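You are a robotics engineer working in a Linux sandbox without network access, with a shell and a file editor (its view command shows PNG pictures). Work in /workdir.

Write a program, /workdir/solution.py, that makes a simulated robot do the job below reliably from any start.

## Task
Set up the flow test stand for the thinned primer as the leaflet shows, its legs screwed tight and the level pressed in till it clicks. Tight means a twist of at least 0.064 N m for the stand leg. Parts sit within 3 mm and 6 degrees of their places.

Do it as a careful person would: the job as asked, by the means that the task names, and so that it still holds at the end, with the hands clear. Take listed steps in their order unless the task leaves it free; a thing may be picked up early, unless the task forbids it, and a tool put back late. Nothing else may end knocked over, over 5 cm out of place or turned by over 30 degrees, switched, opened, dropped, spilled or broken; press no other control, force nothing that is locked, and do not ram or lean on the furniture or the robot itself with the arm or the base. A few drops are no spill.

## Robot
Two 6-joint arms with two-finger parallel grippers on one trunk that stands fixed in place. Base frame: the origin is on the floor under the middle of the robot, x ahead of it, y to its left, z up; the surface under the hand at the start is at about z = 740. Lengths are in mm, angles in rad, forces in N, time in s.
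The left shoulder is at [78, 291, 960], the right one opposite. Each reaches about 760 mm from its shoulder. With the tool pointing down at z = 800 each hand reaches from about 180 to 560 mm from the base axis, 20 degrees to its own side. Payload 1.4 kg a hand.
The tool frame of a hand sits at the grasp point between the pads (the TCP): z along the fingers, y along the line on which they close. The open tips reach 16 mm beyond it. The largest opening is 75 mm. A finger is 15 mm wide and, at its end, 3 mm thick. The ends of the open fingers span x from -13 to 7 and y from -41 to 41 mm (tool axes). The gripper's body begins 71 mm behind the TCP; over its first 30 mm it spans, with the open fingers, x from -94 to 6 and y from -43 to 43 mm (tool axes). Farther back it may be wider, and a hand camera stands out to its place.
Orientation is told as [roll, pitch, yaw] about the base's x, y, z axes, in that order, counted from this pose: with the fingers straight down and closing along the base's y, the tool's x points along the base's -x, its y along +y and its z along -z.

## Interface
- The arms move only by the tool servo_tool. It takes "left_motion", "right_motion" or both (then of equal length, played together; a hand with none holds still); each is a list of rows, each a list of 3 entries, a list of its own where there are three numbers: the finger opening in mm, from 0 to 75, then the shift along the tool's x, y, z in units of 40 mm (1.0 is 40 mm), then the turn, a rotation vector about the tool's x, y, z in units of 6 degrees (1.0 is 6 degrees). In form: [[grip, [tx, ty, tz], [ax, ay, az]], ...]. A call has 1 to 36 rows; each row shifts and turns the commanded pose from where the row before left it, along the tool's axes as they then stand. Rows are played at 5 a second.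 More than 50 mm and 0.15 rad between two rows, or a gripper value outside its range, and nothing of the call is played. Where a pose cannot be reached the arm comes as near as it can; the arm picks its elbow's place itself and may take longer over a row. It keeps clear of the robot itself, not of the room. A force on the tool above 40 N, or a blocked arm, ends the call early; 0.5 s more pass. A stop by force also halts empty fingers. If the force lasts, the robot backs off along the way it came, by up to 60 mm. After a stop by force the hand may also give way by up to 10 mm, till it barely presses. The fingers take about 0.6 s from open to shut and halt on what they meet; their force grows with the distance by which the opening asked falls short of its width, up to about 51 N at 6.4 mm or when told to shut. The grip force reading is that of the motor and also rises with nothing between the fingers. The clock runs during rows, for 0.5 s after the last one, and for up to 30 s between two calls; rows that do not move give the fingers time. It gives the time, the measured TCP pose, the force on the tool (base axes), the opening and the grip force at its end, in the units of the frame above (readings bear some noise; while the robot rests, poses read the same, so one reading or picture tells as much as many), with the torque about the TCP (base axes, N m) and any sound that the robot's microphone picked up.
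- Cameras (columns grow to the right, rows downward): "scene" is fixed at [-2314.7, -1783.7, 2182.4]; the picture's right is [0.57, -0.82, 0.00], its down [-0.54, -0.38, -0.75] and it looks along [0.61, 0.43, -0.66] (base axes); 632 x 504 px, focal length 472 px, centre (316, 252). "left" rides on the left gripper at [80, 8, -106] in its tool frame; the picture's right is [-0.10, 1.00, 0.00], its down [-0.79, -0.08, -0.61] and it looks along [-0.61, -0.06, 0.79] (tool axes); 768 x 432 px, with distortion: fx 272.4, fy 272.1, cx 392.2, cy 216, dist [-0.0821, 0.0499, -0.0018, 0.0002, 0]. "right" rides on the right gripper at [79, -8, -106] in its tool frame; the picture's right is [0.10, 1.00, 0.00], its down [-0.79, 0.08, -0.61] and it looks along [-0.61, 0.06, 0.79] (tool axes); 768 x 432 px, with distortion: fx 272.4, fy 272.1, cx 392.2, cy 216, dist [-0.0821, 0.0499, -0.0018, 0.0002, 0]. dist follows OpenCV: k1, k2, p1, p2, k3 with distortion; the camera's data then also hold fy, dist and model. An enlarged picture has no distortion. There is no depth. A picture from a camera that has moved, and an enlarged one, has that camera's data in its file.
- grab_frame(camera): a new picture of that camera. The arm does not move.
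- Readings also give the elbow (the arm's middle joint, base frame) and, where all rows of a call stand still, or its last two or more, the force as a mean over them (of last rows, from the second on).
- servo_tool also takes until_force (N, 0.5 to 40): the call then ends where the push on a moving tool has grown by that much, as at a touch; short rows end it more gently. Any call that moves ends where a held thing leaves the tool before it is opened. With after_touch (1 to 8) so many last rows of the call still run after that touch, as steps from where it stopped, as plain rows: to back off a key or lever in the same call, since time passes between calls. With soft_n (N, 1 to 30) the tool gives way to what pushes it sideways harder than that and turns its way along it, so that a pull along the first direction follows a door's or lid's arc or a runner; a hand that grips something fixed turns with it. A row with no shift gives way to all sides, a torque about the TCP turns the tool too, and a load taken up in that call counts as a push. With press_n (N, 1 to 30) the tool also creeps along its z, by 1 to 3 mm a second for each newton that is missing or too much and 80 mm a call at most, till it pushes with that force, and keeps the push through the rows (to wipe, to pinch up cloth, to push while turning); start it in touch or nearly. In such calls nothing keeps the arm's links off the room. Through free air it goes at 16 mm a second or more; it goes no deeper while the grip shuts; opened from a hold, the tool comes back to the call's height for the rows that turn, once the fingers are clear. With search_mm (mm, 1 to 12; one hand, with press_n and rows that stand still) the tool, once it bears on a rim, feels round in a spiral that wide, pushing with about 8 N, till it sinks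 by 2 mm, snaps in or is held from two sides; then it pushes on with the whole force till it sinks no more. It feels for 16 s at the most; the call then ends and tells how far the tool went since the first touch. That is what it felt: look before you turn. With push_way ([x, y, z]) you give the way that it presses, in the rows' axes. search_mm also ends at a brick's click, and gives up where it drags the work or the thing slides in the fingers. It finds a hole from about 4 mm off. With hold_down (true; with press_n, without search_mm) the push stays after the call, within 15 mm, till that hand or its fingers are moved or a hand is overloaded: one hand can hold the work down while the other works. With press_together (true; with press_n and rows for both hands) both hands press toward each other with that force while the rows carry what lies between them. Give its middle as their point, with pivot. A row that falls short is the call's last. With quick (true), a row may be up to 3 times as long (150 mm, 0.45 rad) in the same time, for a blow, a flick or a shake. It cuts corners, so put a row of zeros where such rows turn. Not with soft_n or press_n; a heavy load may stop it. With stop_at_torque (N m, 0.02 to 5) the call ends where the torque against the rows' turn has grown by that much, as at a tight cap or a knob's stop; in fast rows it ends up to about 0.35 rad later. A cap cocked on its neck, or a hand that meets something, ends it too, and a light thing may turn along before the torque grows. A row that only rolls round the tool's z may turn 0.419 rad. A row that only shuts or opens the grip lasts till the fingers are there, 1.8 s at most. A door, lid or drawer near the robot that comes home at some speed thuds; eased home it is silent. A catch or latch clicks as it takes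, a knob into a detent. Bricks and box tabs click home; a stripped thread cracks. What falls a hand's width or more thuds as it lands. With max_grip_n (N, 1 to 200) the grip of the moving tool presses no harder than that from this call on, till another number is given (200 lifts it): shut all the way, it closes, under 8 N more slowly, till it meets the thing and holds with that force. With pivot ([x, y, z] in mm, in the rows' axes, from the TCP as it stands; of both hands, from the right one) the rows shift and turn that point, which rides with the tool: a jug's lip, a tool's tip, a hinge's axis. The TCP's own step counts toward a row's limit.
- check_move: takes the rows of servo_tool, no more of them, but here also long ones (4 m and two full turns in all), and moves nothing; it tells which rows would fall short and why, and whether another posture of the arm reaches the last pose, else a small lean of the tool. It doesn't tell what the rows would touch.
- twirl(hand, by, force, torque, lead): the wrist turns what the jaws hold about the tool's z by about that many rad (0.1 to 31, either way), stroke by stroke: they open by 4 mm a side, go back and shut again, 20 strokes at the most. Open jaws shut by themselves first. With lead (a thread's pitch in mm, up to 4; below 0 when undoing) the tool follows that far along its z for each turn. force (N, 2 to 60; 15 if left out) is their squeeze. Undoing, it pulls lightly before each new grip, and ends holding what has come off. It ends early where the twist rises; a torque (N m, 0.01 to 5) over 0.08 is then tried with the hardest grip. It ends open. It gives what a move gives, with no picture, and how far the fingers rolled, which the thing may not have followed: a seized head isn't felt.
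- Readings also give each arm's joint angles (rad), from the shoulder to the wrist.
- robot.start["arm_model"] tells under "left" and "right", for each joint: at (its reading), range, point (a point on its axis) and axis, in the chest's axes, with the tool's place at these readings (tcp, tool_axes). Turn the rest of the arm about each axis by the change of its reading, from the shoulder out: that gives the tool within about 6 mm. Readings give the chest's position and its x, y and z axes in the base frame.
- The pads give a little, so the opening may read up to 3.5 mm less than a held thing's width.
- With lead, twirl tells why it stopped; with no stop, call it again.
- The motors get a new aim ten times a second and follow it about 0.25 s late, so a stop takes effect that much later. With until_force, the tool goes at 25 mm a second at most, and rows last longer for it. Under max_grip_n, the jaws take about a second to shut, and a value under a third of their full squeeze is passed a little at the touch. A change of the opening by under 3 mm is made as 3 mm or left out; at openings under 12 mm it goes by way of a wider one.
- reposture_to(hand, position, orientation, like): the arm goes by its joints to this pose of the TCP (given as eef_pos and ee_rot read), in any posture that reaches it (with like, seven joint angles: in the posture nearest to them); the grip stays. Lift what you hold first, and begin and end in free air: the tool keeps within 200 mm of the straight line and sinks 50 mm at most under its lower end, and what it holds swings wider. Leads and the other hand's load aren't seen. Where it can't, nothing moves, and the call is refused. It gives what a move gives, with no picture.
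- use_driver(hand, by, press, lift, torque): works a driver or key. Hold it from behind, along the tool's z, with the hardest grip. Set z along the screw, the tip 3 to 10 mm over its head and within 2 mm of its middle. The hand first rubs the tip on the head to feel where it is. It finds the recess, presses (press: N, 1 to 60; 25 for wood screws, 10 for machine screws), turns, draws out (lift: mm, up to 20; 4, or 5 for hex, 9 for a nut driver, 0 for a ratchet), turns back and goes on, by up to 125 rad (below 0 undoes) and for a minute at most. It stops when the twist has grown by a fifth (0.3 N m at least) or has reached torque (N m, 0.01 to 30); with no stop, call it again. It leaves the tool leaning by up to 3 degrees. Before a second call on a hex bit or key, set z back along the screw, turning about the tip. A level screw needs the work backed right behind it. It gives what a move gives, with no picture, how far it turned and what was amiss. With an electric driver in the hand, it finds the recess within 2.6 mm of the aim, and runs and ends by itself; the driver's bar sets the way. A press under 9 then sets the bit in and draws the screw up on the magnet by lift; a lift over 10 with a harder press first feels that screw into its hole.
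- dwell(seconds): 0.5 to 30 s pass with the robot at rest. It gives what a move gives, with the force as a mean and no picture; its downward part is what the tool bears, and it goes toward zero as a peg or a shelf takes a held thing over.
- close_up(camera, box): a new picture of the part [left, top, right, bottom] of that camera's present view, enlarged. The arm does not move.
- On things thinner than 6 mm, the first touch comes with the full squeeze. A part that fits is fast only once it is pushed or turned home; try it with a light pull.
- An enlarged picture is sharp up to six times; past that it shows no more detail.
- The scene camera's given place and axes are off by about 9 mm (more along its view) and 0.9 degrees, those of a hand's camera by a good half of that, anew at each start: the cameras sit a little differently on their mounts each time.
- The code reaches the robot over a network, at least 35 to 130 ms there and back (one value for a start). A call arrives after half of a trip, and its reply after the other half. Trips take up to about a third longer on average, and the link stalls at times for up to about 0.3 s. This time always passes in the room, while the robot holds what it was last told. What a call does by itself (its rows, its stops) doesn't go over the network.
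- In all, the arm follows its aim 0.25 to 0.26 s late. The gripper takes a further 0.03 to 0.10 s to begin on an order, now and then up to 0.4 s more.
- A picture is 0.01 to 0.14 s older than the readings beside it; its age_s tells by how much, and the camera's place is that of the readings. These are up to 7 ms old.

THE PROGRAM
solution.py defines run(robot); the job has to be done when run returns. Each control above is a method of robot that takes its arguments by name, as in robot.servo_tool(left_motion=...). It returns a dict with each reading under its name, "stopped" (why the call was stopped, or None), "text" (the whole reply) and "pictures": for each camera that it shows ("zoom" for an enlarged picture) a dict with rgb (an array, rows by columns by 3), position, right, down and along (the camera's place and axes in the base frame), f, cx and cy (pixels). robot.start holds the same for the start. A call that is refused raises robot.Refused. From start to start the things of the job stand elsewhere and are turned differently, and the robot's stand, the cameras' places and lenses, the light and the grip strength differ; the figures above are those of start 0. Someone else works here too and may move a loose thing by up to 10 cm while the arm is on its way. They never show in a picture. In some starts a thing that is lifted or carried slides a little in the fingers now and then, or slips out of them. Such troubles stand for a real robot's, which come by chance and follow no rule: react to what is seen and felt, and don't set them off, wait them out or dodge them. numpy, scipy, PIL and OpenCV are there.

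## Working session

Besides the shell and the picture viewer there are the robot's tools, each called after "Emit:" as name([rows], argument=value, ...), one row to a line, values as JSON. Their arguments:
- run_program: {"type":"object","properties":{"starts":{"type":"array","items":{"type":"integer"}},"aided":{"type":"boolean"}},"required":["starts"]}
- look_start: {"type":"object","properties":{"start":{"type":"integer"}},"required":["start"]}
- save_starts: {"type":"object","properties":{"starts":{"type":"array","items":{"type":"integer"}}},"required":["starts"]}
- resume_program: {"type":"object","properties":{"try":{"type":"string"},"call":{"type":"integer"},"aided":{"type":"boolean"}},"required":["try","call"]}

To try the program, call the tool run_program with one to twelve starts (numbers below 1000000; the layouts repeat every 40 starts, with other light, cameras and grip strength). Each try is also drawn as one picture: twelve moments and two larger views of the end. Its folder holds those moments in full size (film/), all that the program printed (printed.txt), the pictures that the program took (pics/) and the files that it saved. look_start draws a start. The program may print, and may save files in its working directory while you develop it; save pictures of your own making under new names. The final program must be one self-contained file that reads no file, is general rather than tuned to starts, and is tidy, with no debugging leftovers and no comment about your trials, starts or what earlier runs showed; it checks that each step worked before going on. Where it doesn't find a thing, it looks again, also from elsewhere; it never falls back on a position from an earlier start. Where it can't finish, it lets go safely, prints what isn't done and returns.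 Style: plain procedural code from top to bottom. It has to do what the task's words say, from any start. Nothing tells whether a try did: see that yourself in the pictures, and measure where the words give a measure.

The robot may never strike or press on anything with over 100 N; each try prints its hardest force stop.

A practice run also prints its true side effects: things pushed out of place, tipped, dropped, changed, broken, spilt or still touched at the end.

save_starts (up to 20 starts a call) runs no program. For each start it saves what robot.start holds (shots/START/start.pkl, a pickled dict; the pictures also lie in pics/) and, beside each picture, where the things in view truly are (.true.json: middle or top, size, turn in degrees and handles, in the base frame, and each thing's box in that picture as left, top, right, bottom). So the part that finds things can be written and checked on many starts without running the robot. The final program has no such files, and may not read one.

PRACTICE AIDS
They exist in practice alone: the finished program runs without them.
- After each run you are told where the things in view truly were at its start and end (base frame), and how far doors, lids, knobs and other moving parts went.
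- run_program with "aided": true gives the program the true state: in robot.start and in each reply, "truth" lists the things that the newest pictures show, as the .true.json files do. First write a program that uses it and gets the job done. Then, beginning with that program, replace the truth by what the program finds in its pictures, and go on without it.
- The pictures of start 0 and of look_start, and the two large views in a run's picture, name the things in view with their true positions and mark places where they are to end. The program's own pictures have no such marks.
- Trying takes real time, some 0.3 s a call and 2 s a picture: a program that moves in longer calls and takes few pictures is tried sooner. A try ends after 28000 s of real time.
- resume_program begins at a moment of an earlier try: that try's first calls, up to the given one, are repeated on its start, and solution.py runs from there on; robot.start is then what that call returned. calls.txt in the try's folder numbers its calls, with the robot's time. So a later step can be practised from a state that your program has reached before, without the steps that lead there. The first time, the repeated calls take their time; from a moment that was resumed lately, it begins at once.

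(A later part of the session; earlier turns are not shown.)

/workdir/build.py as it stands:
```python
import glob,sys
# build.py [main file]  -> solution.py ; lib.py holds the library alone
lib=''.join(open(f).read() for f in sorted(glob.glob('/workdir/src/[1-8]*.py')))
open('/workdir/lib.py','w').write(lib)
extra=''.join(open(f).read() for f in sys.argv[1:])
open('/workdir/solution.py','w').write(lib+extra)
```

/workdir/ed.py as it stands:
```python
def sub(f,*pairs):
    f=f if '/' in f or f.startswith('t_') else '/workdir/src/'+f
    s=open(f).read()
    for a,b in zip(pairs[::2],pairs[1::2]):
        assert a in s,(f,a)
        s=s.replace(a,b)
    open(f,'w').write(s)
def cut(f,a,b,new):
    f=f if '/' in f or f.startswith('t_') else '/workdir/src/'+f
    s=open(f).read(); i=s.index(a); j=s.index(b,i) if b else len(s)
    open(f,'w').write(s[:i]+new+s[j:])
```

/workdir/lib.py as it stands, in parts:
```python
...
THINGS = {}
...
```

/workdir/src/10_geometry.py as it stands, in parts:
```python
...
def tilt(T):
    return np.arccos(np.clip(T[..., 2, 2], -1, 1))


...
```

```bash
cd /workdir; cat src/70_handling.py src/72_looking.py src/80_job.py
```

```text
# ---------------------------------------------------------------- looking closely

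def box_around(hand, points, margin):
    """The part of a hand camera's view that shows these points."""
    own = carry(inv(tool(hand) @ ARMS[hand]["lens"]), points)
    slopes = own[:, :2] / np.maximum(own[:, 2:], 10)
    r2 = np.minimum(np.sum(slopes ** 2, 1, keepdims=True), 2)
    pixels = slopes * (1 - 0.082 * r2 + 0.05 * r2 ** 2) * 272 + (392, 216)
    low, high = (np.clip(corner, 0, FULL_VIEW[2:]) for corner in (pixels.min(0) - margin, pixels.max(0) + margin))
    half = np.array([16, 9]) * np.clip(((high - low) / (32, 18)).max(), 5, 24)
    middle = np.clip((low + high) / 2, half, FULL_VIEW[2:] - half)
    return np.r_[middle - half, middle + half]


def shape(name):
    return carry(THINGS[name]["T"], THINGS[name]["skin"])


def carry_along():
    """Moves the held parts with the hands that hold them."""
    for hand, arm in ARMS.items():
        if arm["holds"]:
            THINGS[arm["holds"][0]]["T"] = tool(hand) @ arm["holds"][1]


def look(hand, points, margin=25, wide=True):
    """Located pictures of these points and of what lies around them."""
    carry_along()
    pics = [snap(hand, box_around(hand, points, margin))] + ([snap(hand)] if wide else [])
    locate(pics)
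    carry_along()
    return pics


def refit(name, pics, prior, about=None):
    """Fits a part to the pictures and tells how well it fits."""
    THINGS[name]["T"], quality = fit_part(THINGS[name], pics, prior, scenery(name), about)
    return quality


def refit_held(hand, pics, slack):
    """Finds how a part lies between the fingers."""
    name, _ = ARMS[hand]["holds"]
    part, T = THINGS[name], tool(hand)
    axes = np.kron(np.eye(2), T[:3, :3])
    fits = []
    for loose in (slack, 5.0):
        prior = axes @ spread(loose * np.array([2, 0.6, 2]), loose * np.array([0.01, 0.04, 0.01])) @ axes.T
        fits.append(fit_part(part, pics, prior, scenery(name), T[:3, 3], 24))
        if fits[0][1] > 0.42:
            break
    part["T"], quality = fits[-1] if fits[-1][1] > fits[0][1] + 0.05 else fits[0]
    ARMS[hand]["holds"] = name, inv(T) @ part["T"]
    if quality < 0.2:
        raise Trouble(f"the {name} is not to be seen between the fingers")
    return quality


def inspect(name, hand, prior):
    """Looks closely at a part that rests near the hand."""
    pics = look(hand, shape(name))
    if refit(name, pics, prior) < 0.27:
        raise Trouble(f"the {name} is not where it should be")
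    THINGS[name]["T"] = settled(THINGS[name], THINGS[name]["T"])
    refit(name, pics, spread([1.5, 1.5, 0.1], [0.002, 0.002, 0.02]))
    return pics


# ---------------------------------------------------------------- taking and setting down

def bearing(hand):
    """The upward force on the tool."""
    return STATE["reply"][hand + "_contact_force"][2]


def relax(hand):
    """Takes the push out of the motors."""
    play(hand, [ARMS[hand]["q"]])


def let_go(hand, gap):
    relax(hand)
    carry_along()
    ARMS[hand]["holds"] = None
    set_grip(hand, gap)


def rise(hand, height):
    """Draws the hand back upward, slowly at first, as far as the arm allows."""
    start = tool(hand)
    poses = [shift(0, 0, up) @ start if ARMS[hand]["holds"] else backed(start, up) for up in np.arange(12, height, 6)]
    poses = np.array(poses)[np.cumprod(true_joints(hand, np.array(poses))[1] > -0.01) > 0]
    for part, speed in ((poses[:1], 4.0), (poses[1:], 14.0)):
        if len(part):
            follow(hand, line(hand, part[-1]), speed)


def come_down(hand, pose):
    """Lowers the open hand to a pose from above."""
    for height, within in ((28, 2.5), (12, 1.5), (0, 1.0)):
        glide(hand, backed(pose, height), within, rounds=5)
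        if bearing(hand) > 6:
            raise Trouble(f"the {hand} hand meets something on its way down")


def take(name, move):
    hand, part = move["hand"], THINGS[name]
    set_grip(hand, move["width"] + 16)
    travel(hand, backed(part["T"] @ move["grip"], 55))
    inspect(name, hand, spread([4, 4, 1], [0.02, 0.02, 0.1]))
    pose = part["T"] @ move["grip"]
    gaps = np.minimum(move["width"] + np.array([16, 12, 8, 5]), 75)
    merits = np.array([rate(hand, pose, gap, obstacles(hand), slack=3.0) for gap in gaps]) + 0.02 * gaps
    if merits.max() < -20:
        raise Trouble(f"the {name} lies otherwise than it seemed")
    if merits.argmax():
        set_grip(hand, gaps[merits.argmax()])
    come_down(hand, pose)
    set_grip(hand, 0, part["force"])
    if abs(ARMS[hand]["gap"] + 1 - move["width"]) > 3.5:
        raise Trouble(f"the fingers missed the {name}")
    grasp = inv(tool(hand)) @ part["T"]
    grasp[1, 3] = inv(move["grip"])[1, 3]
    ARMS[hand]["holds"] = name, grasp
    rise(hand, 55)


def facing(hand, goal):
    """The goal, turned so that the hand gets there best with the part as it lies in the fingers."""
    name, grasp = ARMS[hand]["holds"]
    goals = goal @ turns_of(THINGS[name])
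    merit = rate(hand, goals @ inv(grasp), ARMS[hand]["gap"] + 8, obstacles(hand, name), slack=2.5)
    if merit.max() < -50:
        raise Trouble(f"the {name} lies badly in the fingers")
    return goals[merit.argmax()]


def hover(hand, goal, height, slack):
    """Brings the held part over its goal, and looks how it truly hangs there."""
    name, grasp = ARMS[hand]["holds"]
    glide(hand, shift(0, 0, height) @ goal @ inv(grasp), 2.0, grasp)
    carry_along()
    pics = look(hand, np.vstack([shape(name), carry(goal, THINGS[name]["skin"])]), 12)
    refit_held(hand, pics, slack)


def sink(hand, goal):
    """Lowers the held part till it bears on something, and tells how far above its goal that is."""
    grasp = ARMS[hand]["holds"][1]
    heights = [(tool(hand) @ grasp)[2, 3] - goal[2, 3]]
    while heights[-1] > 0 and len(heights) < 60:
        nudge(hand, shift(0, 0, max(heights[-1] - 3, -1.5)) @ goal @ inv(grasp), grasp, False)
        heights.append((tool(hand) @ grasp)[2, 3] - goal[2, 3])
        patience = 2 if heights[-1] < 1.2 else 6
        if bearing(hand) > 6 or len(heights) > patience and heights[-1] > heights[-1 - patience] - 1:
            break
    return heights[-1]


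def put(hand, goal, lead):
    """Sets the held part down at its goal; lead is the height from which it has to go straight down."""
    name, grasp = ARMS[hand]["holds"]
    goal = facing(hand, goal)
    travel(hand, shift(0, 0, lead + 25) @ goal @ inv(grasp))
    hover(hand, goal, lead + 20, 2.0)
    for _ in range(4):
        hover(hand, goal, lead + 5, 0.7)
        grasp = ARMS[hand]["holds"][1]
        glide(hand, shift(0, 0, lead + 2) @ goal @ inv(grasp), 0.8, grasp)
        if sink(hand, goal) < 2:
            return
        relax(hand)
    raise Trouble(f"the {name} does not go into its place")


def leave(hand):
    let_go(hand, ARMS[hand]["gap"] + 9)
    rise(hand, 55)


def lay_down(hand):
    """Sets the held part on a free spot, in a way that it rests if the hand allows, or else as it hangs."""
    name, grasp = ARMS[hand]["holds"]
    part, headings = THINGS[name], np.radians(np.arange(0, 360, 30))
    leans = [(lean, 0) for lean in np.radians(part["stops"])] + [(tilt(tool(hand) @ grasp), up) for up in (0, 8, 20)]
    for lean, up in leans:
        goals = np.concatenate([resting(part, x, y, headings, lean, up) for x, y in free_spots(name)])
        merit = rate(hand, goals[:, None] @ turns_of(part) @ inv(grasp), ARMS[hand]["gap"] + 8,
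                     obstacles(hand, name), slack=1.0).max(1)
        if merit.max() > 0:
            return put(hand, goals[merit.argmax()], 0)


def free_hands():
    """Lays down what the hands hold, and draws them back."""
    for hand, arm in ARMS.items():
        try:
            if arm["holds"] and arm["gap"] > 0.8:
                rise(hand, 30)
                lay_down(hand)
        except Trouble:
            pass
        try:
            if arm["holds"] or tool(hand)[2, 3] < 210:
                leave(hand)
        except Trouble:
            pass


# ---------------------------------------------------------------- screwing a leg tight

def twist(hand, centre):
    """The torque on the tool about the upright through a point."""
    reply = STATE["reply"]
    lever = STATE["base"][:3, :3].T @ (tool(hand)[:3, 3] - centre) / 1000
    return reply[hand + "_moment"][2] + np.cross(lever, reply[hand + "_contact_force"])[2]


def longest_stroke(name, hand):
    """The longest clockwise stroke about a leg: its merit, the hand, the tool poses, and at which to come and go."""
    G, hold = THINGS[name]["grips"][18]
    G = G[(hold > 1.8) & (G[:, 2, 2] < -0.6)]
    poses = shift(*THINGS[name]["T"][:3, 3]) @ spin(2, np.radians(np.arange(180, -180, -10)))[:, None] @ G
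    things = scenery() + [dict(solids=CHEST, T=STATE["base"])]
    free, entry = rate(hand, poses, 32, things, (0,)) > 2.5, rate(hand, poses, 32, things)
    strokes = [(last - first + 0.1 * entry[first:last, g].max(), first, last, g)
               for g in range(len(G))
               for first, last in np.flatnonzero(np.diff(np.r_[0, free[:, g], 0])).reshape(-1, 2)]
    length, first, last, g = max(strokes, default=(0, 0, 1, 0))
    return length + 3 * STATE["whim"] * DICE.normal(), hand, poses[first:last, g], entry[first:last, g].argmax()


def screw_tight(name):
    """Turns a leg down its stud, stroke by stroke, till the fingers slip on it twice."""
    _, hand, stroke, entry = max((longest_stroke(name, hand) for hand in HANDS), key=lambda choice: choice[0])
    if len(stroke) < 4:
        raise Trouble(f"there is no room to turn the {name}")
    park(other(hand))
    set_grip(hand, 32)
    travel(hand, backed(stroke[entry], 45))
    look(hand, shape(name))
    come_down(hand, stroke[entry])
    felt, back = [0, 0], stroke[entry::-1]
    while min(felt[-2:]) < 0.13:
        if (len(felt) - 4) * (len(stroke) - 1) > 150:
            raise Trouble(f"the {name} does not get tight")
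        follow(hand, line(hand, *back), 38.0)
        glide(hand, stroke[0], 3.0)
        set_grip(hand, 0, 34)
        if abs(ARMS[hand]["gap"] - 17) > 2:
            raise Trouble(f"the fingers missed the {name}")
        turn = stroke[:5] if felt[-1] > 0.13 else stroke
        follow(hand, line(hand, *(shift(0, 0, tool(hand)[2, 3] - stroke[0][2, 3] - 1) @ turn)), 38.0, False)
        felt.append(twist(hand, THINGS[name]["T"][:3, 3]))
        let_go(hand, 32)
        back = turn[::-1]
    follow(hand, line(hand, *stroke[np.linspace(len(back) - 1, entry, 20).round().astype(int)]), 38.0)
    rise(hand, 55)
    probe = dict(THINGS[name], T=shift(0, 0, -1.5) @ THINGS[name]["T"])
    T, quality = fit_part(probe, look(hand, shape(name)), spread([1, 1, 2], 0.01), scenery(name))
    if quality < 0.27 or T[2, 3] > PLATE_TOP + 1.8:
        raise Trouble(f"the {name} is not down on the plate")


# ---------------------------------------------------------------- looking around

# Where the left hand goes to overlook the bench (base frame): x, y, z, pitch and heading. The right one mirrors it.
OUTLOOKS = [(375, 120, 1060, 0.35, -0.15), (280, 130, 990, 0.0, -0.1), (330, 290, 980, 0.15, -0.25),
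            (470, 190, 1030, 0.45, -0.45), (440, 300, 1040, 0.5, 0.0)]
FINGER_VIEW = (160, 130, 620, 388)
ANY_TILT = np.arange(0, 181, 15)


def outlook(hand, place):
    side = 1 if hand == "left" else -1
    return hand_pose(*np.multiply(place, [1, side, 1, 1, side]))


def find_bearings():
    """Finds the cameras' places on the hands, and the robot's place at the bench."""
    for place in OUTLOOKS:
        for hand in HANDS:
            follow(hand, [joints(hand, outlook(hand, place))[0]], 30)
            if "lens" not in ARMS[hand]:
                find_lens(hand, [snap(hand, FINGER_VIEW)])
                set_grip(hand, 0)
        pics = [snap(hand) for hand in HANDS]
        if find_bench(pics) and min(locate([pic], 5, 40) for pic in pics) > 0.33:
            return
    raise Trouble("the base plate is not to be seen")


def survey(astray):
    """Pictures of the whole bench, from the outlooks or from places that far beside them."""
    pics = []
    for hand in HANDS:
        set_grip(hand, 0)
    for place in OUTLOOKS:
        for hand in HANDS:
            pose = STATE["base"] @ outlook(hand, place + astray * DICE.uniform(-1, 1, 5) * [1, 1, 0.3, 0.004, 0.004])
            q, room = true_joints(hand, pose[None])
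            if room[0] > 0.03 and leeway(hand, q, obstacles(hand))[0][0] > 25:
                travel(hand, pose)
                pics.append(snap(hand))
                locate(pics[-1:])
    return pics


def peer(point, size, views=2, hands=HANDS):
    """Close pictures of what lies around a point, from as many different sides."""
    around = point + size * np.array([(x, y, 0.2) for x in (-0.6, 0, 0.6) for y in (-0.6, 0, 0.6)])
    poses = np.array([hand_pose(*point, pitch, heading) @ shift(-aside, 0, -back)
                      for pitch in np.radians(np.arange(-25, 51, 15)) for heading in np.radians(np.arange(-80, 81, 20))
                      for aside, back in ((20, 115), (5, 190))])
    park(*hands)
    choices = []
    for hand in hands:
        q, room = true_joints(hand, poses)
        good = np.flatnonzero(room > 0.1)
        for i in good[leeway(hand, q[good], obstacles(hand))[0] > 28] if len(good) else ():
            eye = (poses[i] @ ARMS[hand]["lens"])[:3, 3]
            seen = 1 - hidden([thing for thing in scenery() if not thing.get("sought")], eye, around).mean()
            choices.append([3 * seen - norm(eye - point) / 150, hand, poses[i], (eye - point) / norm(eye - point)])
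    pics = []
    for _ in range(min(views, len(choices))):
        _, hand, pose, way = max(choices, key=lambda choice: choice[0] + 0.5 * choice[3][2])
        for choice in choices:
            choice[0] -= 4 * max(0.7 - norm(choice[3] - way), 0)
        park(other(hand))
        set_grip(hand, 0)
        travel(hand, pose)
        pics += look(hand, point + size * np.r_[np.eye(3), -np.eye(3)], 20)[:1]
    return pics


def search(name, pics, hints=()):
    """Looks for a part in the pictures, first at the hinted spots, and from close by where they leave doubt."""
    part, known, found = PARTS[name.split()[0]], scenery("room"), []
    for spot in chain(hints, islice(spots(part, pics, known), 10)):
        found.append((*best_pose(part, spot, pics, known, part["rests"]), spot))
        sure, T, _ = max(found, key=lambda pose: pose[0])
        if sure > (4.5 if len(found) <= len(hints) else 24 if len(found) > 3 else 45):
            return T
    seen = []
    for sure, T, spot in sorted(found, key=lambda pose: -max(pose[0], 3)):
        spot = carry(T, part["middle"])[0] if sure > 3 else spot
        if len(seen) < 4 and all(norm(spot - old) > part["size"] for old in seen):
            seen.append(spot)
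            close = peer(spot, part["size"] + 10)
            sure, T = best_pose(part, spot, close, known, np.union1d(part["rests"], ANY_TILT))
            if sure > 12:
                return T
    return None


def find_all():
    """Makes sure where every loose thing is: those that are gone from their places are sought anew."""
    for attempt in range(3):
        pics = survey(12 * attempt + 10 * STATE["whim"])
        for name in [name for name in LOOSE if name in THINGS and not THINGS[name].get("fixed")]:
            T, quality = fit_part(THINGS[name], pics, spread(2, 0.03), scenery(name))
            if quality < 0.27:
                del THINGS[name]
            elif not THINGS[name].get("placed") or not near(THINGS[name], T, THINGS[name]["T"]):
                THINGS[name].update(T=settled(THINGS[name], T), placed=False)
        for name in [name for name in LOOSE if name not in THINGS]:
            part = PARTS[name.split()[0]]
            taken = [thing["T"][:2, 3] for thing in THINGS.values() if "skin" in thing]
            T = search(name, pics, [np.array(spot) for spot in part.get("hints", ())
                                    if all(norm(place - spot[:2]) > 15 for place in taken)])
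            if T is not None:
                THINGS[name] = dict(part, T=settled(part, T))
                refit(name, pics, spread([1, 1, 0.1], [0.002, 0.002, 0.02 * (not part["round"])]))
        if all(name in THINGS for name in LOOSE):
            return
    raise Trouble("these are not to be seen: " + ", ".join(name for name in LOOSE if name not in THINGS))


def near(part, T, goal):
    """Whether a part at this pose counts as sitting at the goal."""
    step = step_between(goal @ shift(*part["middle"]), T @ shift(*part["middle"]))
    lean = tilt(inv(goal) @ T) if part["round"] else norm(step[3:])
    return norm(step[:2]) < 2.6 and abs(step[2]) < 3.6 and lean < 0.075


# ---------------------------------------------------------------- the job

def watch_drops():
    """The ways to let the stopwatch go in its brackets: flat, or on one edge where a leg crowds the hand."""
    return [shift(*BRACKETS, 14 + up) @ shift(0, -21.5, 0) @ spin(0, lean) @ shift(0, 21.5 + 3.5 * lean, 0)
            for up, lean in ((0, 0), (2.5, 0), (0.7, 0.14), (3, 0.14))]


# The leaflet's steps: the part, its place, the poses in which to let it go, and how far it has to go straight down.
STEPS = [(f"leg {i + 1}", shift(*stud, 13.5), [shift(*stud, 15)], 9.5)
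         for i, stud in enumerate([STUDS[0], STUDS[2], STUDS[1]])] + [
    ("stopwatch", shift(*BRACKETS, 12), watch_drops(), 7),
    ("beaker", shift(0, 0, 12), [shift(0, 0, 14), shift(0, 0, 16)], 6),
    ("ring", shift(0, 0, 122), [shift(0, 0, 122)], 14),
    ("level", shift(*SOCKET, 125.5), [shift(*SOCKET, 127)], 7),
    ("cup", shift(0, 0, 80), [shift(0, 0, 80.5), shift(0, 0, 84)], 51),
    ("sieve", shift(0, 0, 134), [shift(0, 0, 134.5)], 13)]


def fetch(name):
    """Takes a part out of the way, or out of a tight corner, to a free spot."""
    park(*HANDS)
    move = any_grip(name)
    take(name, move)
    lay_down(move["hand"])
    leave(move["hand"])
    inspect(name, move["hand"], spread(2.5, 0.06))


def within_reach(name, poses, changes):
    """Whether a hand gets to the part at one of the poses, once other parts have moved to the given ones."""
    before = {key: THINGS[key]["T"] for key in changes}
    for key in changes:
        THINGS[key]["T"] = changes[key]
    merit = max(chances(name, T)[0].max() for T in poses)
    for key in changes:
        THINGS[key]["T"] = before[key]
    return merit > 1.5


def hindrance(name, goals):
    """The part that has to be fetched before this one can be brought to its goals: another one, or itself."""
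    for other_name, *_ in STEPS:
        if other_name != name and not THINGS[other_name].get("placed"):
            away = {other_name: shift(0, 0, -500)}
            if any(within_reach(name, poses, away) and not within_reach(name, poses, {})
                   for poses in ([THINGS[name]["T"]], goals)):
                return other_name
    return name


def cut_off():
    """The parts that no hand would reach once the steps before theirs are done."""
    return [name for i, (name, *_) in enumerate(STEPS)
            if i > 2 and not within_reach(name, [THINGS[name]["T"]], {step[0]: step[1] for step in STEPS[:i]})]


def bring(name, place, goals, lead):
    """Makes one move that brings a part nearer to its place."""
    park(*HANDS)
    move = next_move(name, goals)
    if move is None:
        return fetch(hindrance(name, goals))
    hand, part = move["hand"], THINGS[name]
    take(name, move)
    put(hand, move["goal"], lead if move["final"] else 0)
    leave(hand)
    if move["final"]:
        part["T"] = place
    inspect(name, hand, spread(2.5, 0.06))
    if near(part, part["T"], place):
        part.update(T=place, placed=True)


def fasten(name):
    """Screws a leg tight, or presses the level in."""
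    part = THINGS[name]
    if name == "level":
        press_level()
    else:
        screw_tight(name)
        part.update(T=shift(*part["T"][:2, 3], PLATE_TOP), fixed=True)
    part["fast"] = True


def undone():
    """The steps that are still to do."""
    def done(name):
        part = THINGS.get(name, {})
        return part.get("placed") and (part.get("fast") or not name.startswith(("leg", "level")))

    return [step for step in STEPS if not done(step[0])]


def work():
    """Takes the steps in their order; after any trouble it frees the hands and finds the parts anew."""
    setbacks, unsure = 0, "level" not in THINGS
    for _ in range(50):
        try:
            if unsure:
                find_all()
                unsure = False
            if not undone():
                return
            step = undone()[0]
            if THINGS[step[0]].get("placed"):
                fasten(step[0])
                STATE["whim"] = 0.0
            else:
                bring(*step)
            checkpoint(step[0].replace(" ", ""))
        except Trouble as trouble:
            setbacks, unsure = setbacks + 1, True
            STATE["whim"] = min(STATE["whim"] + 0.3, 1.5)
            free_hands()
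            if setbacks > 3:
                raise
```

```bash
cd /workdir; cat t_common.py; cat pl.py; cat off.py; cat lg; cat sheet.py; cat why.py
```

```text
import pickle, time, os
np.set_printoptions(precision=2, suppress=True, linewidth=200)
LOG = []
_develop = develop
def develop(hand, shot):
    LOG.append(dict(hand=hand, shot=shot, reply={k: v for k, v in STATE["reply"].items() if k not in ("pictures", "text")},
                    aims={h: ARMS[h]["aim"].copy() for h in HANDS}))
    return _develop(hand, shot)

def quick_start(robot):
    wake(robot)
    pics = []
    for hand, side in zip(HANDS, (1, -1)):
        follow(hand, [joints(hand, hand_pose(375, side * 120, 1060, 0.35, -0.15 * side))[0]], 30)
    for hand in HANDS:
        find_lens(hand, [snap(hand, (160, 130, 620, 388))])
        set_grip(hand, 0)
        pics.append(snap(hand))
    find_bench(pics)
    for pic in pics:
        pic["cam"] = tool(pic["hand"]) @ ARMS[pic["hand"]]["lens"]
        print(locate([pic], 5, 40))
    for hand, side in zip(HANDS, (1, -1)):
        follow(hand, [joints(hand, hand_pose(280, side * 200, 990, 0.0, -0.2 * side))[0]], 30)
        print(locate([snap(hand)]))

def overlay(pic,things,col=(0,255,0),im=None,gamma=.7):
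    a=(255*(pic['rgb']/255)**gamma).astype(np.uint8) if im is None else im
    E=edges(things,pic,list(THINGS.values())+in_the_way(pic),5.0)
    for u in project(pic,E[:,:3])[0]: cv2.circle(a,tuple(np.round(u*16).astype(int)),9,col,-1,cv2.LINE_AA,4)
    return a
SHOWN = []
def show(pics, tag=""):
    for pic in pics:
        a = np.ascontiguousarray(overlay(pic, list(THINGS.values()))[::-1, ::-1, ::-1])
        cv2.putText(a, tag, (5, 20), 0, .6, (0, 0, 255), 2)
        cv2.imwrite("o%03d.jpg" % len(SHOWN), a)
        SHOWN.append((tag, {k: v for k, v in pic.items() if k not in ("tones", "hsv")}, {n: t["T"].copy() for n, t in THINGS.items()}, ARMS[pic["hand"]]["lens"]))
    pickle.dump(SHOWN[-1], open("shown%03d.pkl" % (len(SHOWN) - 1), "wb")); SHOWN[-1] = None
def checkpoint(tag):
    pickle.dump((dict({k: v for k, v in STATE.items() if k != "robot"}, calls=CALLS[0]), ARMS, THINGS), open("cp_%s.pkl" % tag, "wb"))
    note("checkpoint", tag, "call", CALLS[0], "t", STATE["reply"]["time"])
def resume(robot, path):
    wake(robot)
    st, ar, th = pickle.load(open("/workdir/runs/" + path, "rb"))
    CALLS[0] = st.get("calls", 0)
    STATE.update(st); ARMS.update(ar); THINGS.update(th)
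    for n, t in THINGS.items():
        if n.rstrip("012") in PARTS: t.update(PARTS[n.rstrip("012")])
    read(robot.start)
def seed0():
    for n, at, yaw, tl, h in (("stopwatch", (-111, -47, 9), 68, 0, 9), ("beaker", (-113, 371, 30), 0, 0, 30), ("cup", (40, -171, 33), 0, 0, 33), ("sieve", (-74, -295, 18), 0, 0, 14), ("level", (-210, -86, 10.5), 0, 0, 10.5)):
        THINGS[n] = dict(PARTS[n], T=shift(*at) @ spin(2, np.radians(yaw + 90)) @ shift(0, 0, -h))
    THINGS["ring"] = dict(PARTS["ring"], T=shift(10, 190, 18))
    for i in range(3): THINGS["leg%d" % i] = dict(PARTS["leg"], T=shift(-150, 140 + 50 * i, 6))
    THINGS["leaflet"] = dict(solids=LEAFLET, T=shift(235, 95, 0) @ spin(2, np.radians(-8)))
def feel(hand):
    r = STATE["reply"]
    return "F %s M %s lean %s gap %.1f %.0fN" % (np.array(r[hand + "_contact_force"]), np.array(r[hand + "_moment"]), ((ARMS[hand]["aim"] - ARMS[hand]["q"]) * 1000).round(), ARMS[hand]["gap"], r[hand + "_grip_force"])

MOVES = []
_play = play
def play(hand, aims, **options):
    _play(hand, aims, **options)
    r = STATE["reply"]
    MOVES.append((hand, ARMS[hand]["q"].copy(), ARMS[hand]["aim"].copy(), np.r_[r[hand + "_contact_force"], r[hand + "_moment"]], r["time"]))
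def dump():
    pickle.dump(MOVES, open("moves.pkl", "wb"))

CALLS = [0]
class Counted:
    def __init__(self, robot): self.robot = robot; self.start = robot.start; self.Refused = robot.Refused
    def __getattr__(self, name):
        def call(**k):
            CALLS[0] += 1
            return getattr(self.robot, name)(**k)
        return call
_wake = wake
def wake(robot): _wake(Counted(robot))
def desc(T):
    h = np.arctan2(-T[0, 1], T[1, 1]); M = spin(2, -h) @ T
    return "p%d h%d" % (np.degrees(np.arctan2(M[0, 2], -M[2, 2])), np.degrees(h))
def tell(name, move):
    print(name, move and (move["hand"], move["width"], move["gap"], round(float(move["merit"]), 1), desc(THINGS[name]["T"] @ move["grip"]), desc(move["goal"] @ move["grip"])))

DEPTH = [0]
def note(*a):
    with open("log.txt", "a") as f:
        f.write(" " * DEPTH[0] + " ".join(" ".join(("%.2f" % x if isinstance(x, (float, np.floating)) else str(x)).split()) for x in a) + "\n")
def deg(step): return step * [1, 1, 1, 57.3, 57.3, 57.3]
def trace(fname, before=None, after=None):
    inner = globals().get(fname)
    if inner is None: return
    def outer(*a, **k):
        kept = before(*a, **k) if before else None
        DEPTH[0] += 1
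        try:
            r = inner(*a, **k)
        except Trouble as why:
            DEPTH[0] -= 1
            if not getattr(why, "told", 0): note("TROUBLE in", fname, why, "call", CALLS[0]); why.told = 1
            raise
        DEPTH[0] -= 1
        if after: after(r, kept, *a, **k)
        return r
    globals()[fname] = outer
def _refit_after(r, T0, name, pics, *a, **k):
    T = THINGS[name]["T"]
    note("refit", name, r, "moved", deg(step_between(T0, T)), "at", T[:3, 3], "tilt %.0f" % np.degrees(tilt(T)), "pic", len(SHOWN))
    show(pics[:1], "%d %s %.2f" % (len(SHOWN), name, r))
trace("refit", lambda name, *a, **k: THINGS[name]["T"].copy(), _refit_after)
trace("take", lambda name, move: note("take", name, move["hand"], move["width"], desc(THINGS[name]["T"] @ move["grip"]), "grip at", move["grip"][:3, 3], "final" if move["final"] else move["goal"][:3, 3], "call", CALLS[0], "t", STATE["reply"]["time"]), lambda r, k, name, move: note(" took", feel(move["hand"])))
trace("facing", None, lambda r, k, hand, goal: note("put", r[:3, 3], desc(r @ inv(ARMS[hand]["holds"][1])), "call", CALLS[0]))
trace("sink", lambda hand, goal, *a: CALLS[0], lambda r, c, hand, goal, *a: note("sink", r, "in", CALLS[0] - c, deg(step_between(goal, tool(hand) @ ARMS[hand]["holds"][1])), feel(hand)))
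trace("longest_stroke", None, lambda r, k, *a: note("stroke", len(r[0]), r[1], desc(r[0][0])))
TW = []
trace("twist", None, lambda r, k, *a: TW.append(r))
trace("screw_tight", lambda *a: TW.clear(), lambda *a: note("twists", np.array(TW)))
_play2 = play
def play(hand, aims, **options):
    _play2(hand, aims, **options)
    if STATE["reply"].get("sound"): note("SOUND", STATE["reply"]["sound"], "call", CALLS[0])

from off import *
def world(s,found=False):
    pics=restore(s); t=truth(s); STATE['whim']=0
    for h in HANDS:
        ARMS[h]['q']=true_joints(h,rest_pose(h))[0]; ARMS[h]['aim']=ARMS[h]['q'].copy(); ARMS[h]['holds']=None
    for n,k,h in (('stopwatch','stopwatch',9),('beaker','catch beaker',30),('cup','flow cup',33),('sieve','paint sieve',14),('level','bubble level',10.5)):
        if k in t:
            a=t[k]; THINGS[n]=dict(PARTS[n],T=shift(*a['at'])@spin(2,np.radians(a['yaw']+90))@spin(1,np.radians(a['tilt']))@shift(0,0,-h))
    THINGS['ring']=dict(PARTS['ring'],T=shift(10,190,18))
    for i in range(3): THINGS['leg %d'%(i+1)]=dict(PARTS['leg'],T=shift(-150,140+50*i,6))
    if found:
        for n,T in pickle.load(open('/tmp/found%d.pkl'%s,'rb')).items(): THINGS[n]=dict(PARTS[n.split()[0]],T=T)
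        for n in LOOSE[1:]: THINGS[n]['T']=settled(THINGS[n],THINGS[n]['T'])
    return pics
def desc(T):
    h = np.arctan2(-T[0, 1], T[1, 1]); M = spin(2, -h) @ T
    return "p%d h%d" % (np.degrees(np.arctan2(M[0, 2], -M[2, 2])), np.degrees(h))
def sim_fetch(n,out):
    t=time.time(); p=any_grip(n); h=p['hand']; P=THINGS[n]; T=P['T']@p['grip']
    ARMS[h].update(holds=(n,inv(p['grip'])),gap=p['width'],q=true_joints(h,backed(T,55))[0]); ARMS[h]['aim']=ARMS[h]['q']
    G=[]; lib.put=lambda hand,g,l: G.append(g); lay_down(h)
    out.append('FETCH %s %s%d %s roll %d -> %d,%d,%d t%d %.0fs'%(n,h[0],p['width'],desc(T),np.degrees(np.arcsin(T[2,1])),*G[0][:3,3],np.degrees(tilt(G[0])),time.time()-t))
    P['T']=settled(P,G[0]); ARMS[h].update(holds=None,q=true_joints(h,rest_pose(h))[0]); ARMS[h]['aim']=ARMS[h]['q']
def plan_all(names=None):
    out=[]
    try:
      for n in cut_off(): sim_fetch(n,out)
      for n,place,goals,lead in STEPS:
        for k in range(5):
            if names and n not in names: break
            t=time.time(); p=next_move(n,goals); m=n
            if p is None: sim_fetch(hindrance(n,goals),out); continue
            out.append('%s %s%d %s%s'%(m,p['hand'][0],p['width'],desc(THINGS[m]['T']@p['grip']),' > '+desc(p['goal']@p['grip']).split()[0]*(tilt(THINGS[m]['T'])>.3) if p['final'] else ' VIA %d,%d t%d'%(*p['goal'][:2,3],np.degrees(tilt(p['goal']))))+(' %.0fs'%(time.time()-t) if time.time()-t>5 else ''))
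            THINGS[m]['T']=p['goal']
            if p['final']: break
        THINGS[n].update(T=place,placed=True)
    except Trouble as e: out.append('FAIL %s'%e)
    return [o.replace(' > ',' ') for o in out]
if __name__=='__main__':
  for s in map(int,sys.argv[1:]):
    world(s,True); print(s,' | '.join(plan_all()),flush=True)
import sys,pickle,time,glob,json,os
import lib; from lib import *
np.set_printoptions(precision=2,suppress=True,linewidth=220)
def load(s):
    d=pickle.load(open(glob.glob('runs/01[01]_start%d/log.pkl'%s)[0],'rb')); return d
class R: pass
def begin(d):
    R.start=d['start']; wake(R)
def at(l):
    read(l['reply'])
    for h in HANDS: ARMS[h]['aim']=l['aims'][h]
    return develop(l['hand'],l['shot'])
def overlay(pic,things,sc=1,col=(0,255,0),im=None,block=None,gamma=.7):
    a=cv2.resize((255*(pic['rgb']/255)**gamma).astype(np.uint8),None,fx=sc,fy=sc,interpolation=cv2.INTER_CUBIC) if im is None else im
    E=edges(things,pic,(list(THINGS.values())+in_the_way(pic)+things) if block is None else block,3.0)
    for u in project(pic,E[:,:3])[0]: cv2.circle(a,tuple(np.round(((u+.5)*sc-.5)*16).astype(int)),9,col,-1,cv2.LINE_AA,4)
    return a
def save(ims,cols=2,name='v/a.png',flip=True):
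    h=max(a.shape[0] for a in ims); w=max(a.shape[1] for a in ims)
    ims=[np.pad(a[::-1,::-1] if flip else a,((0,h-a.shape[0]),(0,w-a.shape[1]),(0,0))) for a in ims]
    while len(ims)%cols: ims.append(np.zeros_like(ims[0]))
    cv2.imwrite(name,np.vstack([np.hstack(ims[i:i+cols]) for i in range(0,len(ims),cols)])[:,:,::-1])
STARTS=list(range(20))+[44,48,54,57]
def survey(s,verbose=True):
    d=load(s); begin(d); L=d['log']; t=time.time(); out=[]
    for l in L[:2]:
        p=at(l); l0=ARMS[l['hand']]['lens'].copy(); out.append(find_lens(l['hand'],[p]))
    pics=[at(l) for l in L[2:4]]; ok=find_bench(pics); b0=inv(STATE['base'])[:3,3]; pics=[]
    for i,l in enumerate(L[2:]):
        p=at(l); out.append(locate([p],*((5,40) if i<2 else (3,8)))); pics.append(p)
    if verbose: print(s,ok,np.array(out),b0,inv(STATE['base'])[:3,3],np.degrees(step_between(np.eye(4),STATE['base'])[3:]),'faint %.2f'%pics[0]['faint'],'%.1fs'%(time.time()-t))
    return pics
def fresh():
    for name, solids in (("plate", BASE_PLATE), ("leg tray", LEG_TRAY), ("holders", HOLDER_STRIP), ("gun tray", GUN_TRAY)):
        THINGS[name] = dict(solids=solids, T=np.eye(4), fixed=True, board=True)
    THINGS.update(room=dict(solids=ROOM, T=np.eye(4)), gun=dict(solids=SPRAY_GUN, T=np.eye(4)))
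def restore(s):
    pics,st,ar,th=pickle.load(open('/tmp/sv%d.pkl'%s,'rb')); STATE.clear(); STATE.update(st); ARMS.update(ar); THINGS.clear(); THINGS.update(th); fresh(); return pics
def truth(s):
    out={}; legs=set()
    for f in glob.glob('shots/%d/pics/*.true.json'%(s%40)):
        for t in json.load(open(f))['things']:
            if t['name']=='stand leg': legs.add(tuple(t['centre']))
            else: out[t['name']]=t
    o=np.array(out['cup ring']['centre'])-[10,190,23]
    for t in out.values(): t['at']=np.array(t['centre'])-o
    out['origin']=o
    return out
if __name__=='__main__':
    for s in STARTS:
        pics=survey(s); pickle.dump((pics,{k:v for k,v in STATE.items() if k!='robot'},ARMS,THINGS),open('/tmp/sv%d.pkl'%s,'wb'))

#!/bin/bash
# lg [run prefix] : the log of a run
d=$(ls -d /workdir/runs/$1* | tail -1); echo $d; cut -c1-${W:-200} $d/log.txt
import sys,glob,cv2,numpy as np
# sheet.py rundir [indices or a-b] 
d=sorted(glob.glob('/workdir/runs/'+sys.argv[1]+'*'))[-1]; fs=sorted(glob.glob(d+'/o*.jpg'))
idx=[]
for a in sys.argv[2:]:
    idx+=list(range(int(a.split(':')[0]),int(a.split(':')[1]))) if ':' in a else [int(a)]
if idx: fs=[fs[i] for i in idx if i<len(fs)]
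cols=2 if len(fs)<=6 else 3; w=768 if cols==2 else 560
ims=[cv2.resize(cv2.imread(f),(w,w*9//16),interpolation=cv2.INTER_AREA) for f in fs]
while len(ims)%cols: ims.append(ims[0]*0)
cv2.imwrite('/workdir/v/a.png',np.vstack([np.hstack(ims[i:i+cols]) for i in range(0,len(ims),cols)])); print(d,len(fs))
from pl import *
def why(name,T,top=14,hands=HANDS):
    part=THINGS[name]; rows=[]
    for hand in hands:
        for width,(G,hold) in part['grips'].items():
            P=(T@turns_of(part)[:,None]@G).reshape(-1,4,4); H=np.tile(hold,len(turns_of(part)))
            ok=(P[:,2,2]<0.2)&(np.abs(P[:,2,1])<.55); P=P[ok]; H=H[ok]
            room=np.min([true_joints(hand,backed(P,h))[1] for h in (0,55)],0); ok=room>-0.1; P=P[ok]; room=room[ok]; H=H[ok]
            if not len(P): continue
            things=obstacles(hand,name)+[dict(part,T=T)]
            tb=np.min([elbow_room(hand,true_joints(hand,backed(P,h))[0],width+8,things,(3.5,15)) for h in (0,14,32,55)],0)
            for i in range(len(P)):
                rows.append((min(room[i]*30,tb[0,i],tb[1,i]/3),hand,width,desc(P[i]),'x %.0f z %.1f hold %.1f room %.2f tips %.1f body %.1f'%(P[i,0,3],P[i,2,3],H[i],room[i],tb[0,i],tb[1,i]),P[i],things))
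    rows.sort(key=lambda r:-r[0])
    for r in rows[:top]:
        q=true_joints(r[1],r[5][None])[0]
        names=[n for n in THINGS if n!=name and min(np.array(elbow_room(r[1],q,r[2]+8,[THINGS[n]],(3.5,15)))[:,0]/[1,3])<1.5]
        print(*r[1:5],names)
def upto(s,name):
    world(s,True)
    for n,g,_,_ in STEPS:
        if n==name: return g
        if n in THINGS: THINGS[n].update(T=g,placed=True)
if __name__=='__main__':
    for s,n in ((2,'level'),(4,'level'),(14,'level'),(19,'level'),(17,'cup')):
        world(s,True); print(s,n,THINGS[n]['T'][:3,3],THINGS[n]['T'][:3,2],THINGS['leaflet']['T'][:3,3]); why(n,THINGS[n]['T'],7)
```

```bash
cd /workdir; python3 - <<'E'
from ed import *
sub('/workdir/pl.py',"*(tilt(THINGS[m]['T'])>.3)","*int(tilt(THINGS[m]['T'])>.3)")
E
python3 build.py; (OMP_NUM_THREADS=1 timeout 560 python3 pl.py 0 2 4 6 8 10 12 14 16 18 > /tmp/pa.txt 2>&1 &  OMP_NUM_THREADS=1 timeout 560 python3 pl.py 1 3 5 7 9 11 13 15 17 19 > /tmp/pb.txt 2>&1; wait); cat /tmp/pa.txt /tmp/pb.txt | sort -n | sed 's/leg 1.*stopwatch/stopwatch/'
```

```text
                                                                                                                          ~^^^
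                                      ~~~~~~~~^^
                        ~~~~~~~~~^^^^^^^
    for n in cut_off(): sim_fetch(n,out)
    out.append('FETCH %s %s%d %s roll %d -> %d,%d,%d t%d %.0fs'%(n,h[0],p['width'],desc(T),np.degrees(np.arcsin(T[2,1])),*G[0][:3,3],np.degrees(tilt(G[0])),time.time()-t))
    world(s,True); print(s,' | '.join(plan_all()),flush=True)
  File "/workdir/pl.py", line 23, in sim_fetch
  File "/workdir/pl.py", line 28, in plan_all
  File "/workdir/pl.py", line 42, in <module>
0 stopwatch r60 p9 h67  | beaker l2 p29 h4  | ring l44 p19 h-15  | level r22 p-30 h-32  | cup r58 p29 h39  | sieve r58 p19 h-63 
IndexError: list index out of range
Traceback (most recent call last):
1 stopwatch r60 p30 h65  | beaker l2 p29 h-37  | ring l44 p29 h-14  | level r22 p39 h25  | cup r58 p39 h11  | sieve r58 p29 h62 
2 FETCH level r22 p20 h-25 roll 0 -> -109,-149,0 t0 1s | stopwatch r44 p19 h124  | beaker l2 p50 h-38  | ring l44 p40 h-14  | level l22 p40 h-45  | cup r58 p50 h0  | sieve r58 p50 h30 
3 stopwatch l44 p40 h-30  | beaker l2 p29 h10  | ring l44 p20 h-14  | level l22 p20 h-62  | cup l58 p29 h10  | sieve l58 p29 h-79 
4 FETCH level r22 p9 h30 roll 0 -> -179,-350,11 t90 0s | stopwatch r44 p20 h14  | beaker l2 p50 h-42  | ring l44 p39 h-14  | level r22 p39 h0 p-50 | cup l58 p40 h-43  | sieve l58 p50 h-37 
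5 stopwatch r60 p-10 h7  | beaker l52 p10 h-38  | ring l44 p20 h-15  | level r22 p29 h28  | cup l58 p20 h-28  | sieve r58 p29 h-7 
6 stopwatch r60 p29 h149  | beaker l52 p9 h-91  | ring l44 p20 h0  | level l22 p10 h63  | cup r58 p40 h66  | sieve r58 p40 h1 
7 stopwatch r60 p29 h85  | beaker l2 p30 h-41  | ring l44 p30 h-14  | level r22 p29 h33  | cup r58 p29 h-6  | sieve r58 p31 h-48 
8 stopwatch l44 p40 h-93  | beaker l2 p29 h-26  | ring l44 p20 h0  | level l22 p29 h-73  | cup r58 p-12 h-99 p70 | sieve r58 p50 h6 
9 stopwatch r60 p30 h-84  | beaker l52 p0 h38  | ring l44 p20 h-15  | level l22 p-20 h-119  | cup r58 p50 h29  | sieve l58 p20 h-53 
10 stopwatch l60 p20 h32  | beaker l52 p10 h-5  | ring l44 p19 h-15  | level l22 p40 h5  | cup r58 p40 h8  | sieve r58 p40 h-17 
11 stopwatch l60 p10 h29  | beaker r2 p30 h71  | ring l44 p20 h-15  | level l22 p-20 h45  | cup r58 p30 h8  | sieve l58 p20 h-36 
12 stopwatch r60 p29 h-13  | beaker l2 p30 h-47  | ring l44 p30 h-15  | level r22 p29 h-1  | cup r58 p39 h16  | sieve r58 p31 h52 
13 stopwatch r44 p20 h38  | beaker l2 p29 h7  | ring l44 p29 h-15  | level r22 p49 h37  | cup l58 p29 h-68  | sieve r58 p40 h2 
14 stopwatch r60 p-10 h82  | beaker l52 p9 h-35  | ring l44 p20 h-14  | level l22 p-27 h93 VIA -154,-41 t110 | level r22 p-30 h-59 p80 | cup r58 p-12 h-89 p70 | sieve r58 p30 h-13 
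15 stopwatch r60 p10 h-27  | beaker l2 p30 h-40  | ring l44 p30 h0  | level r22 p40 h23  | cup r58 p29 h35  | sieve r58 p40 h-6 
16 stopwatch r44 p40 h92  | beaker l2 p30 h-28  | ring l44 p29 h0  | level l22 p29 h-95  | cup l58 p18 h-75 p50 | sieve r58 p20 h15 VIA -190,-90 t0 6s | sieve l58 p40 h-30 
18 stopwatch l44 p10 h-136  | beaker l52 p10 h-21  | ring l44 p20 h0  | level l22 p-20 h70  | cup r58 p38 h-14 p80 | sieve l58 p39 h-55 
```

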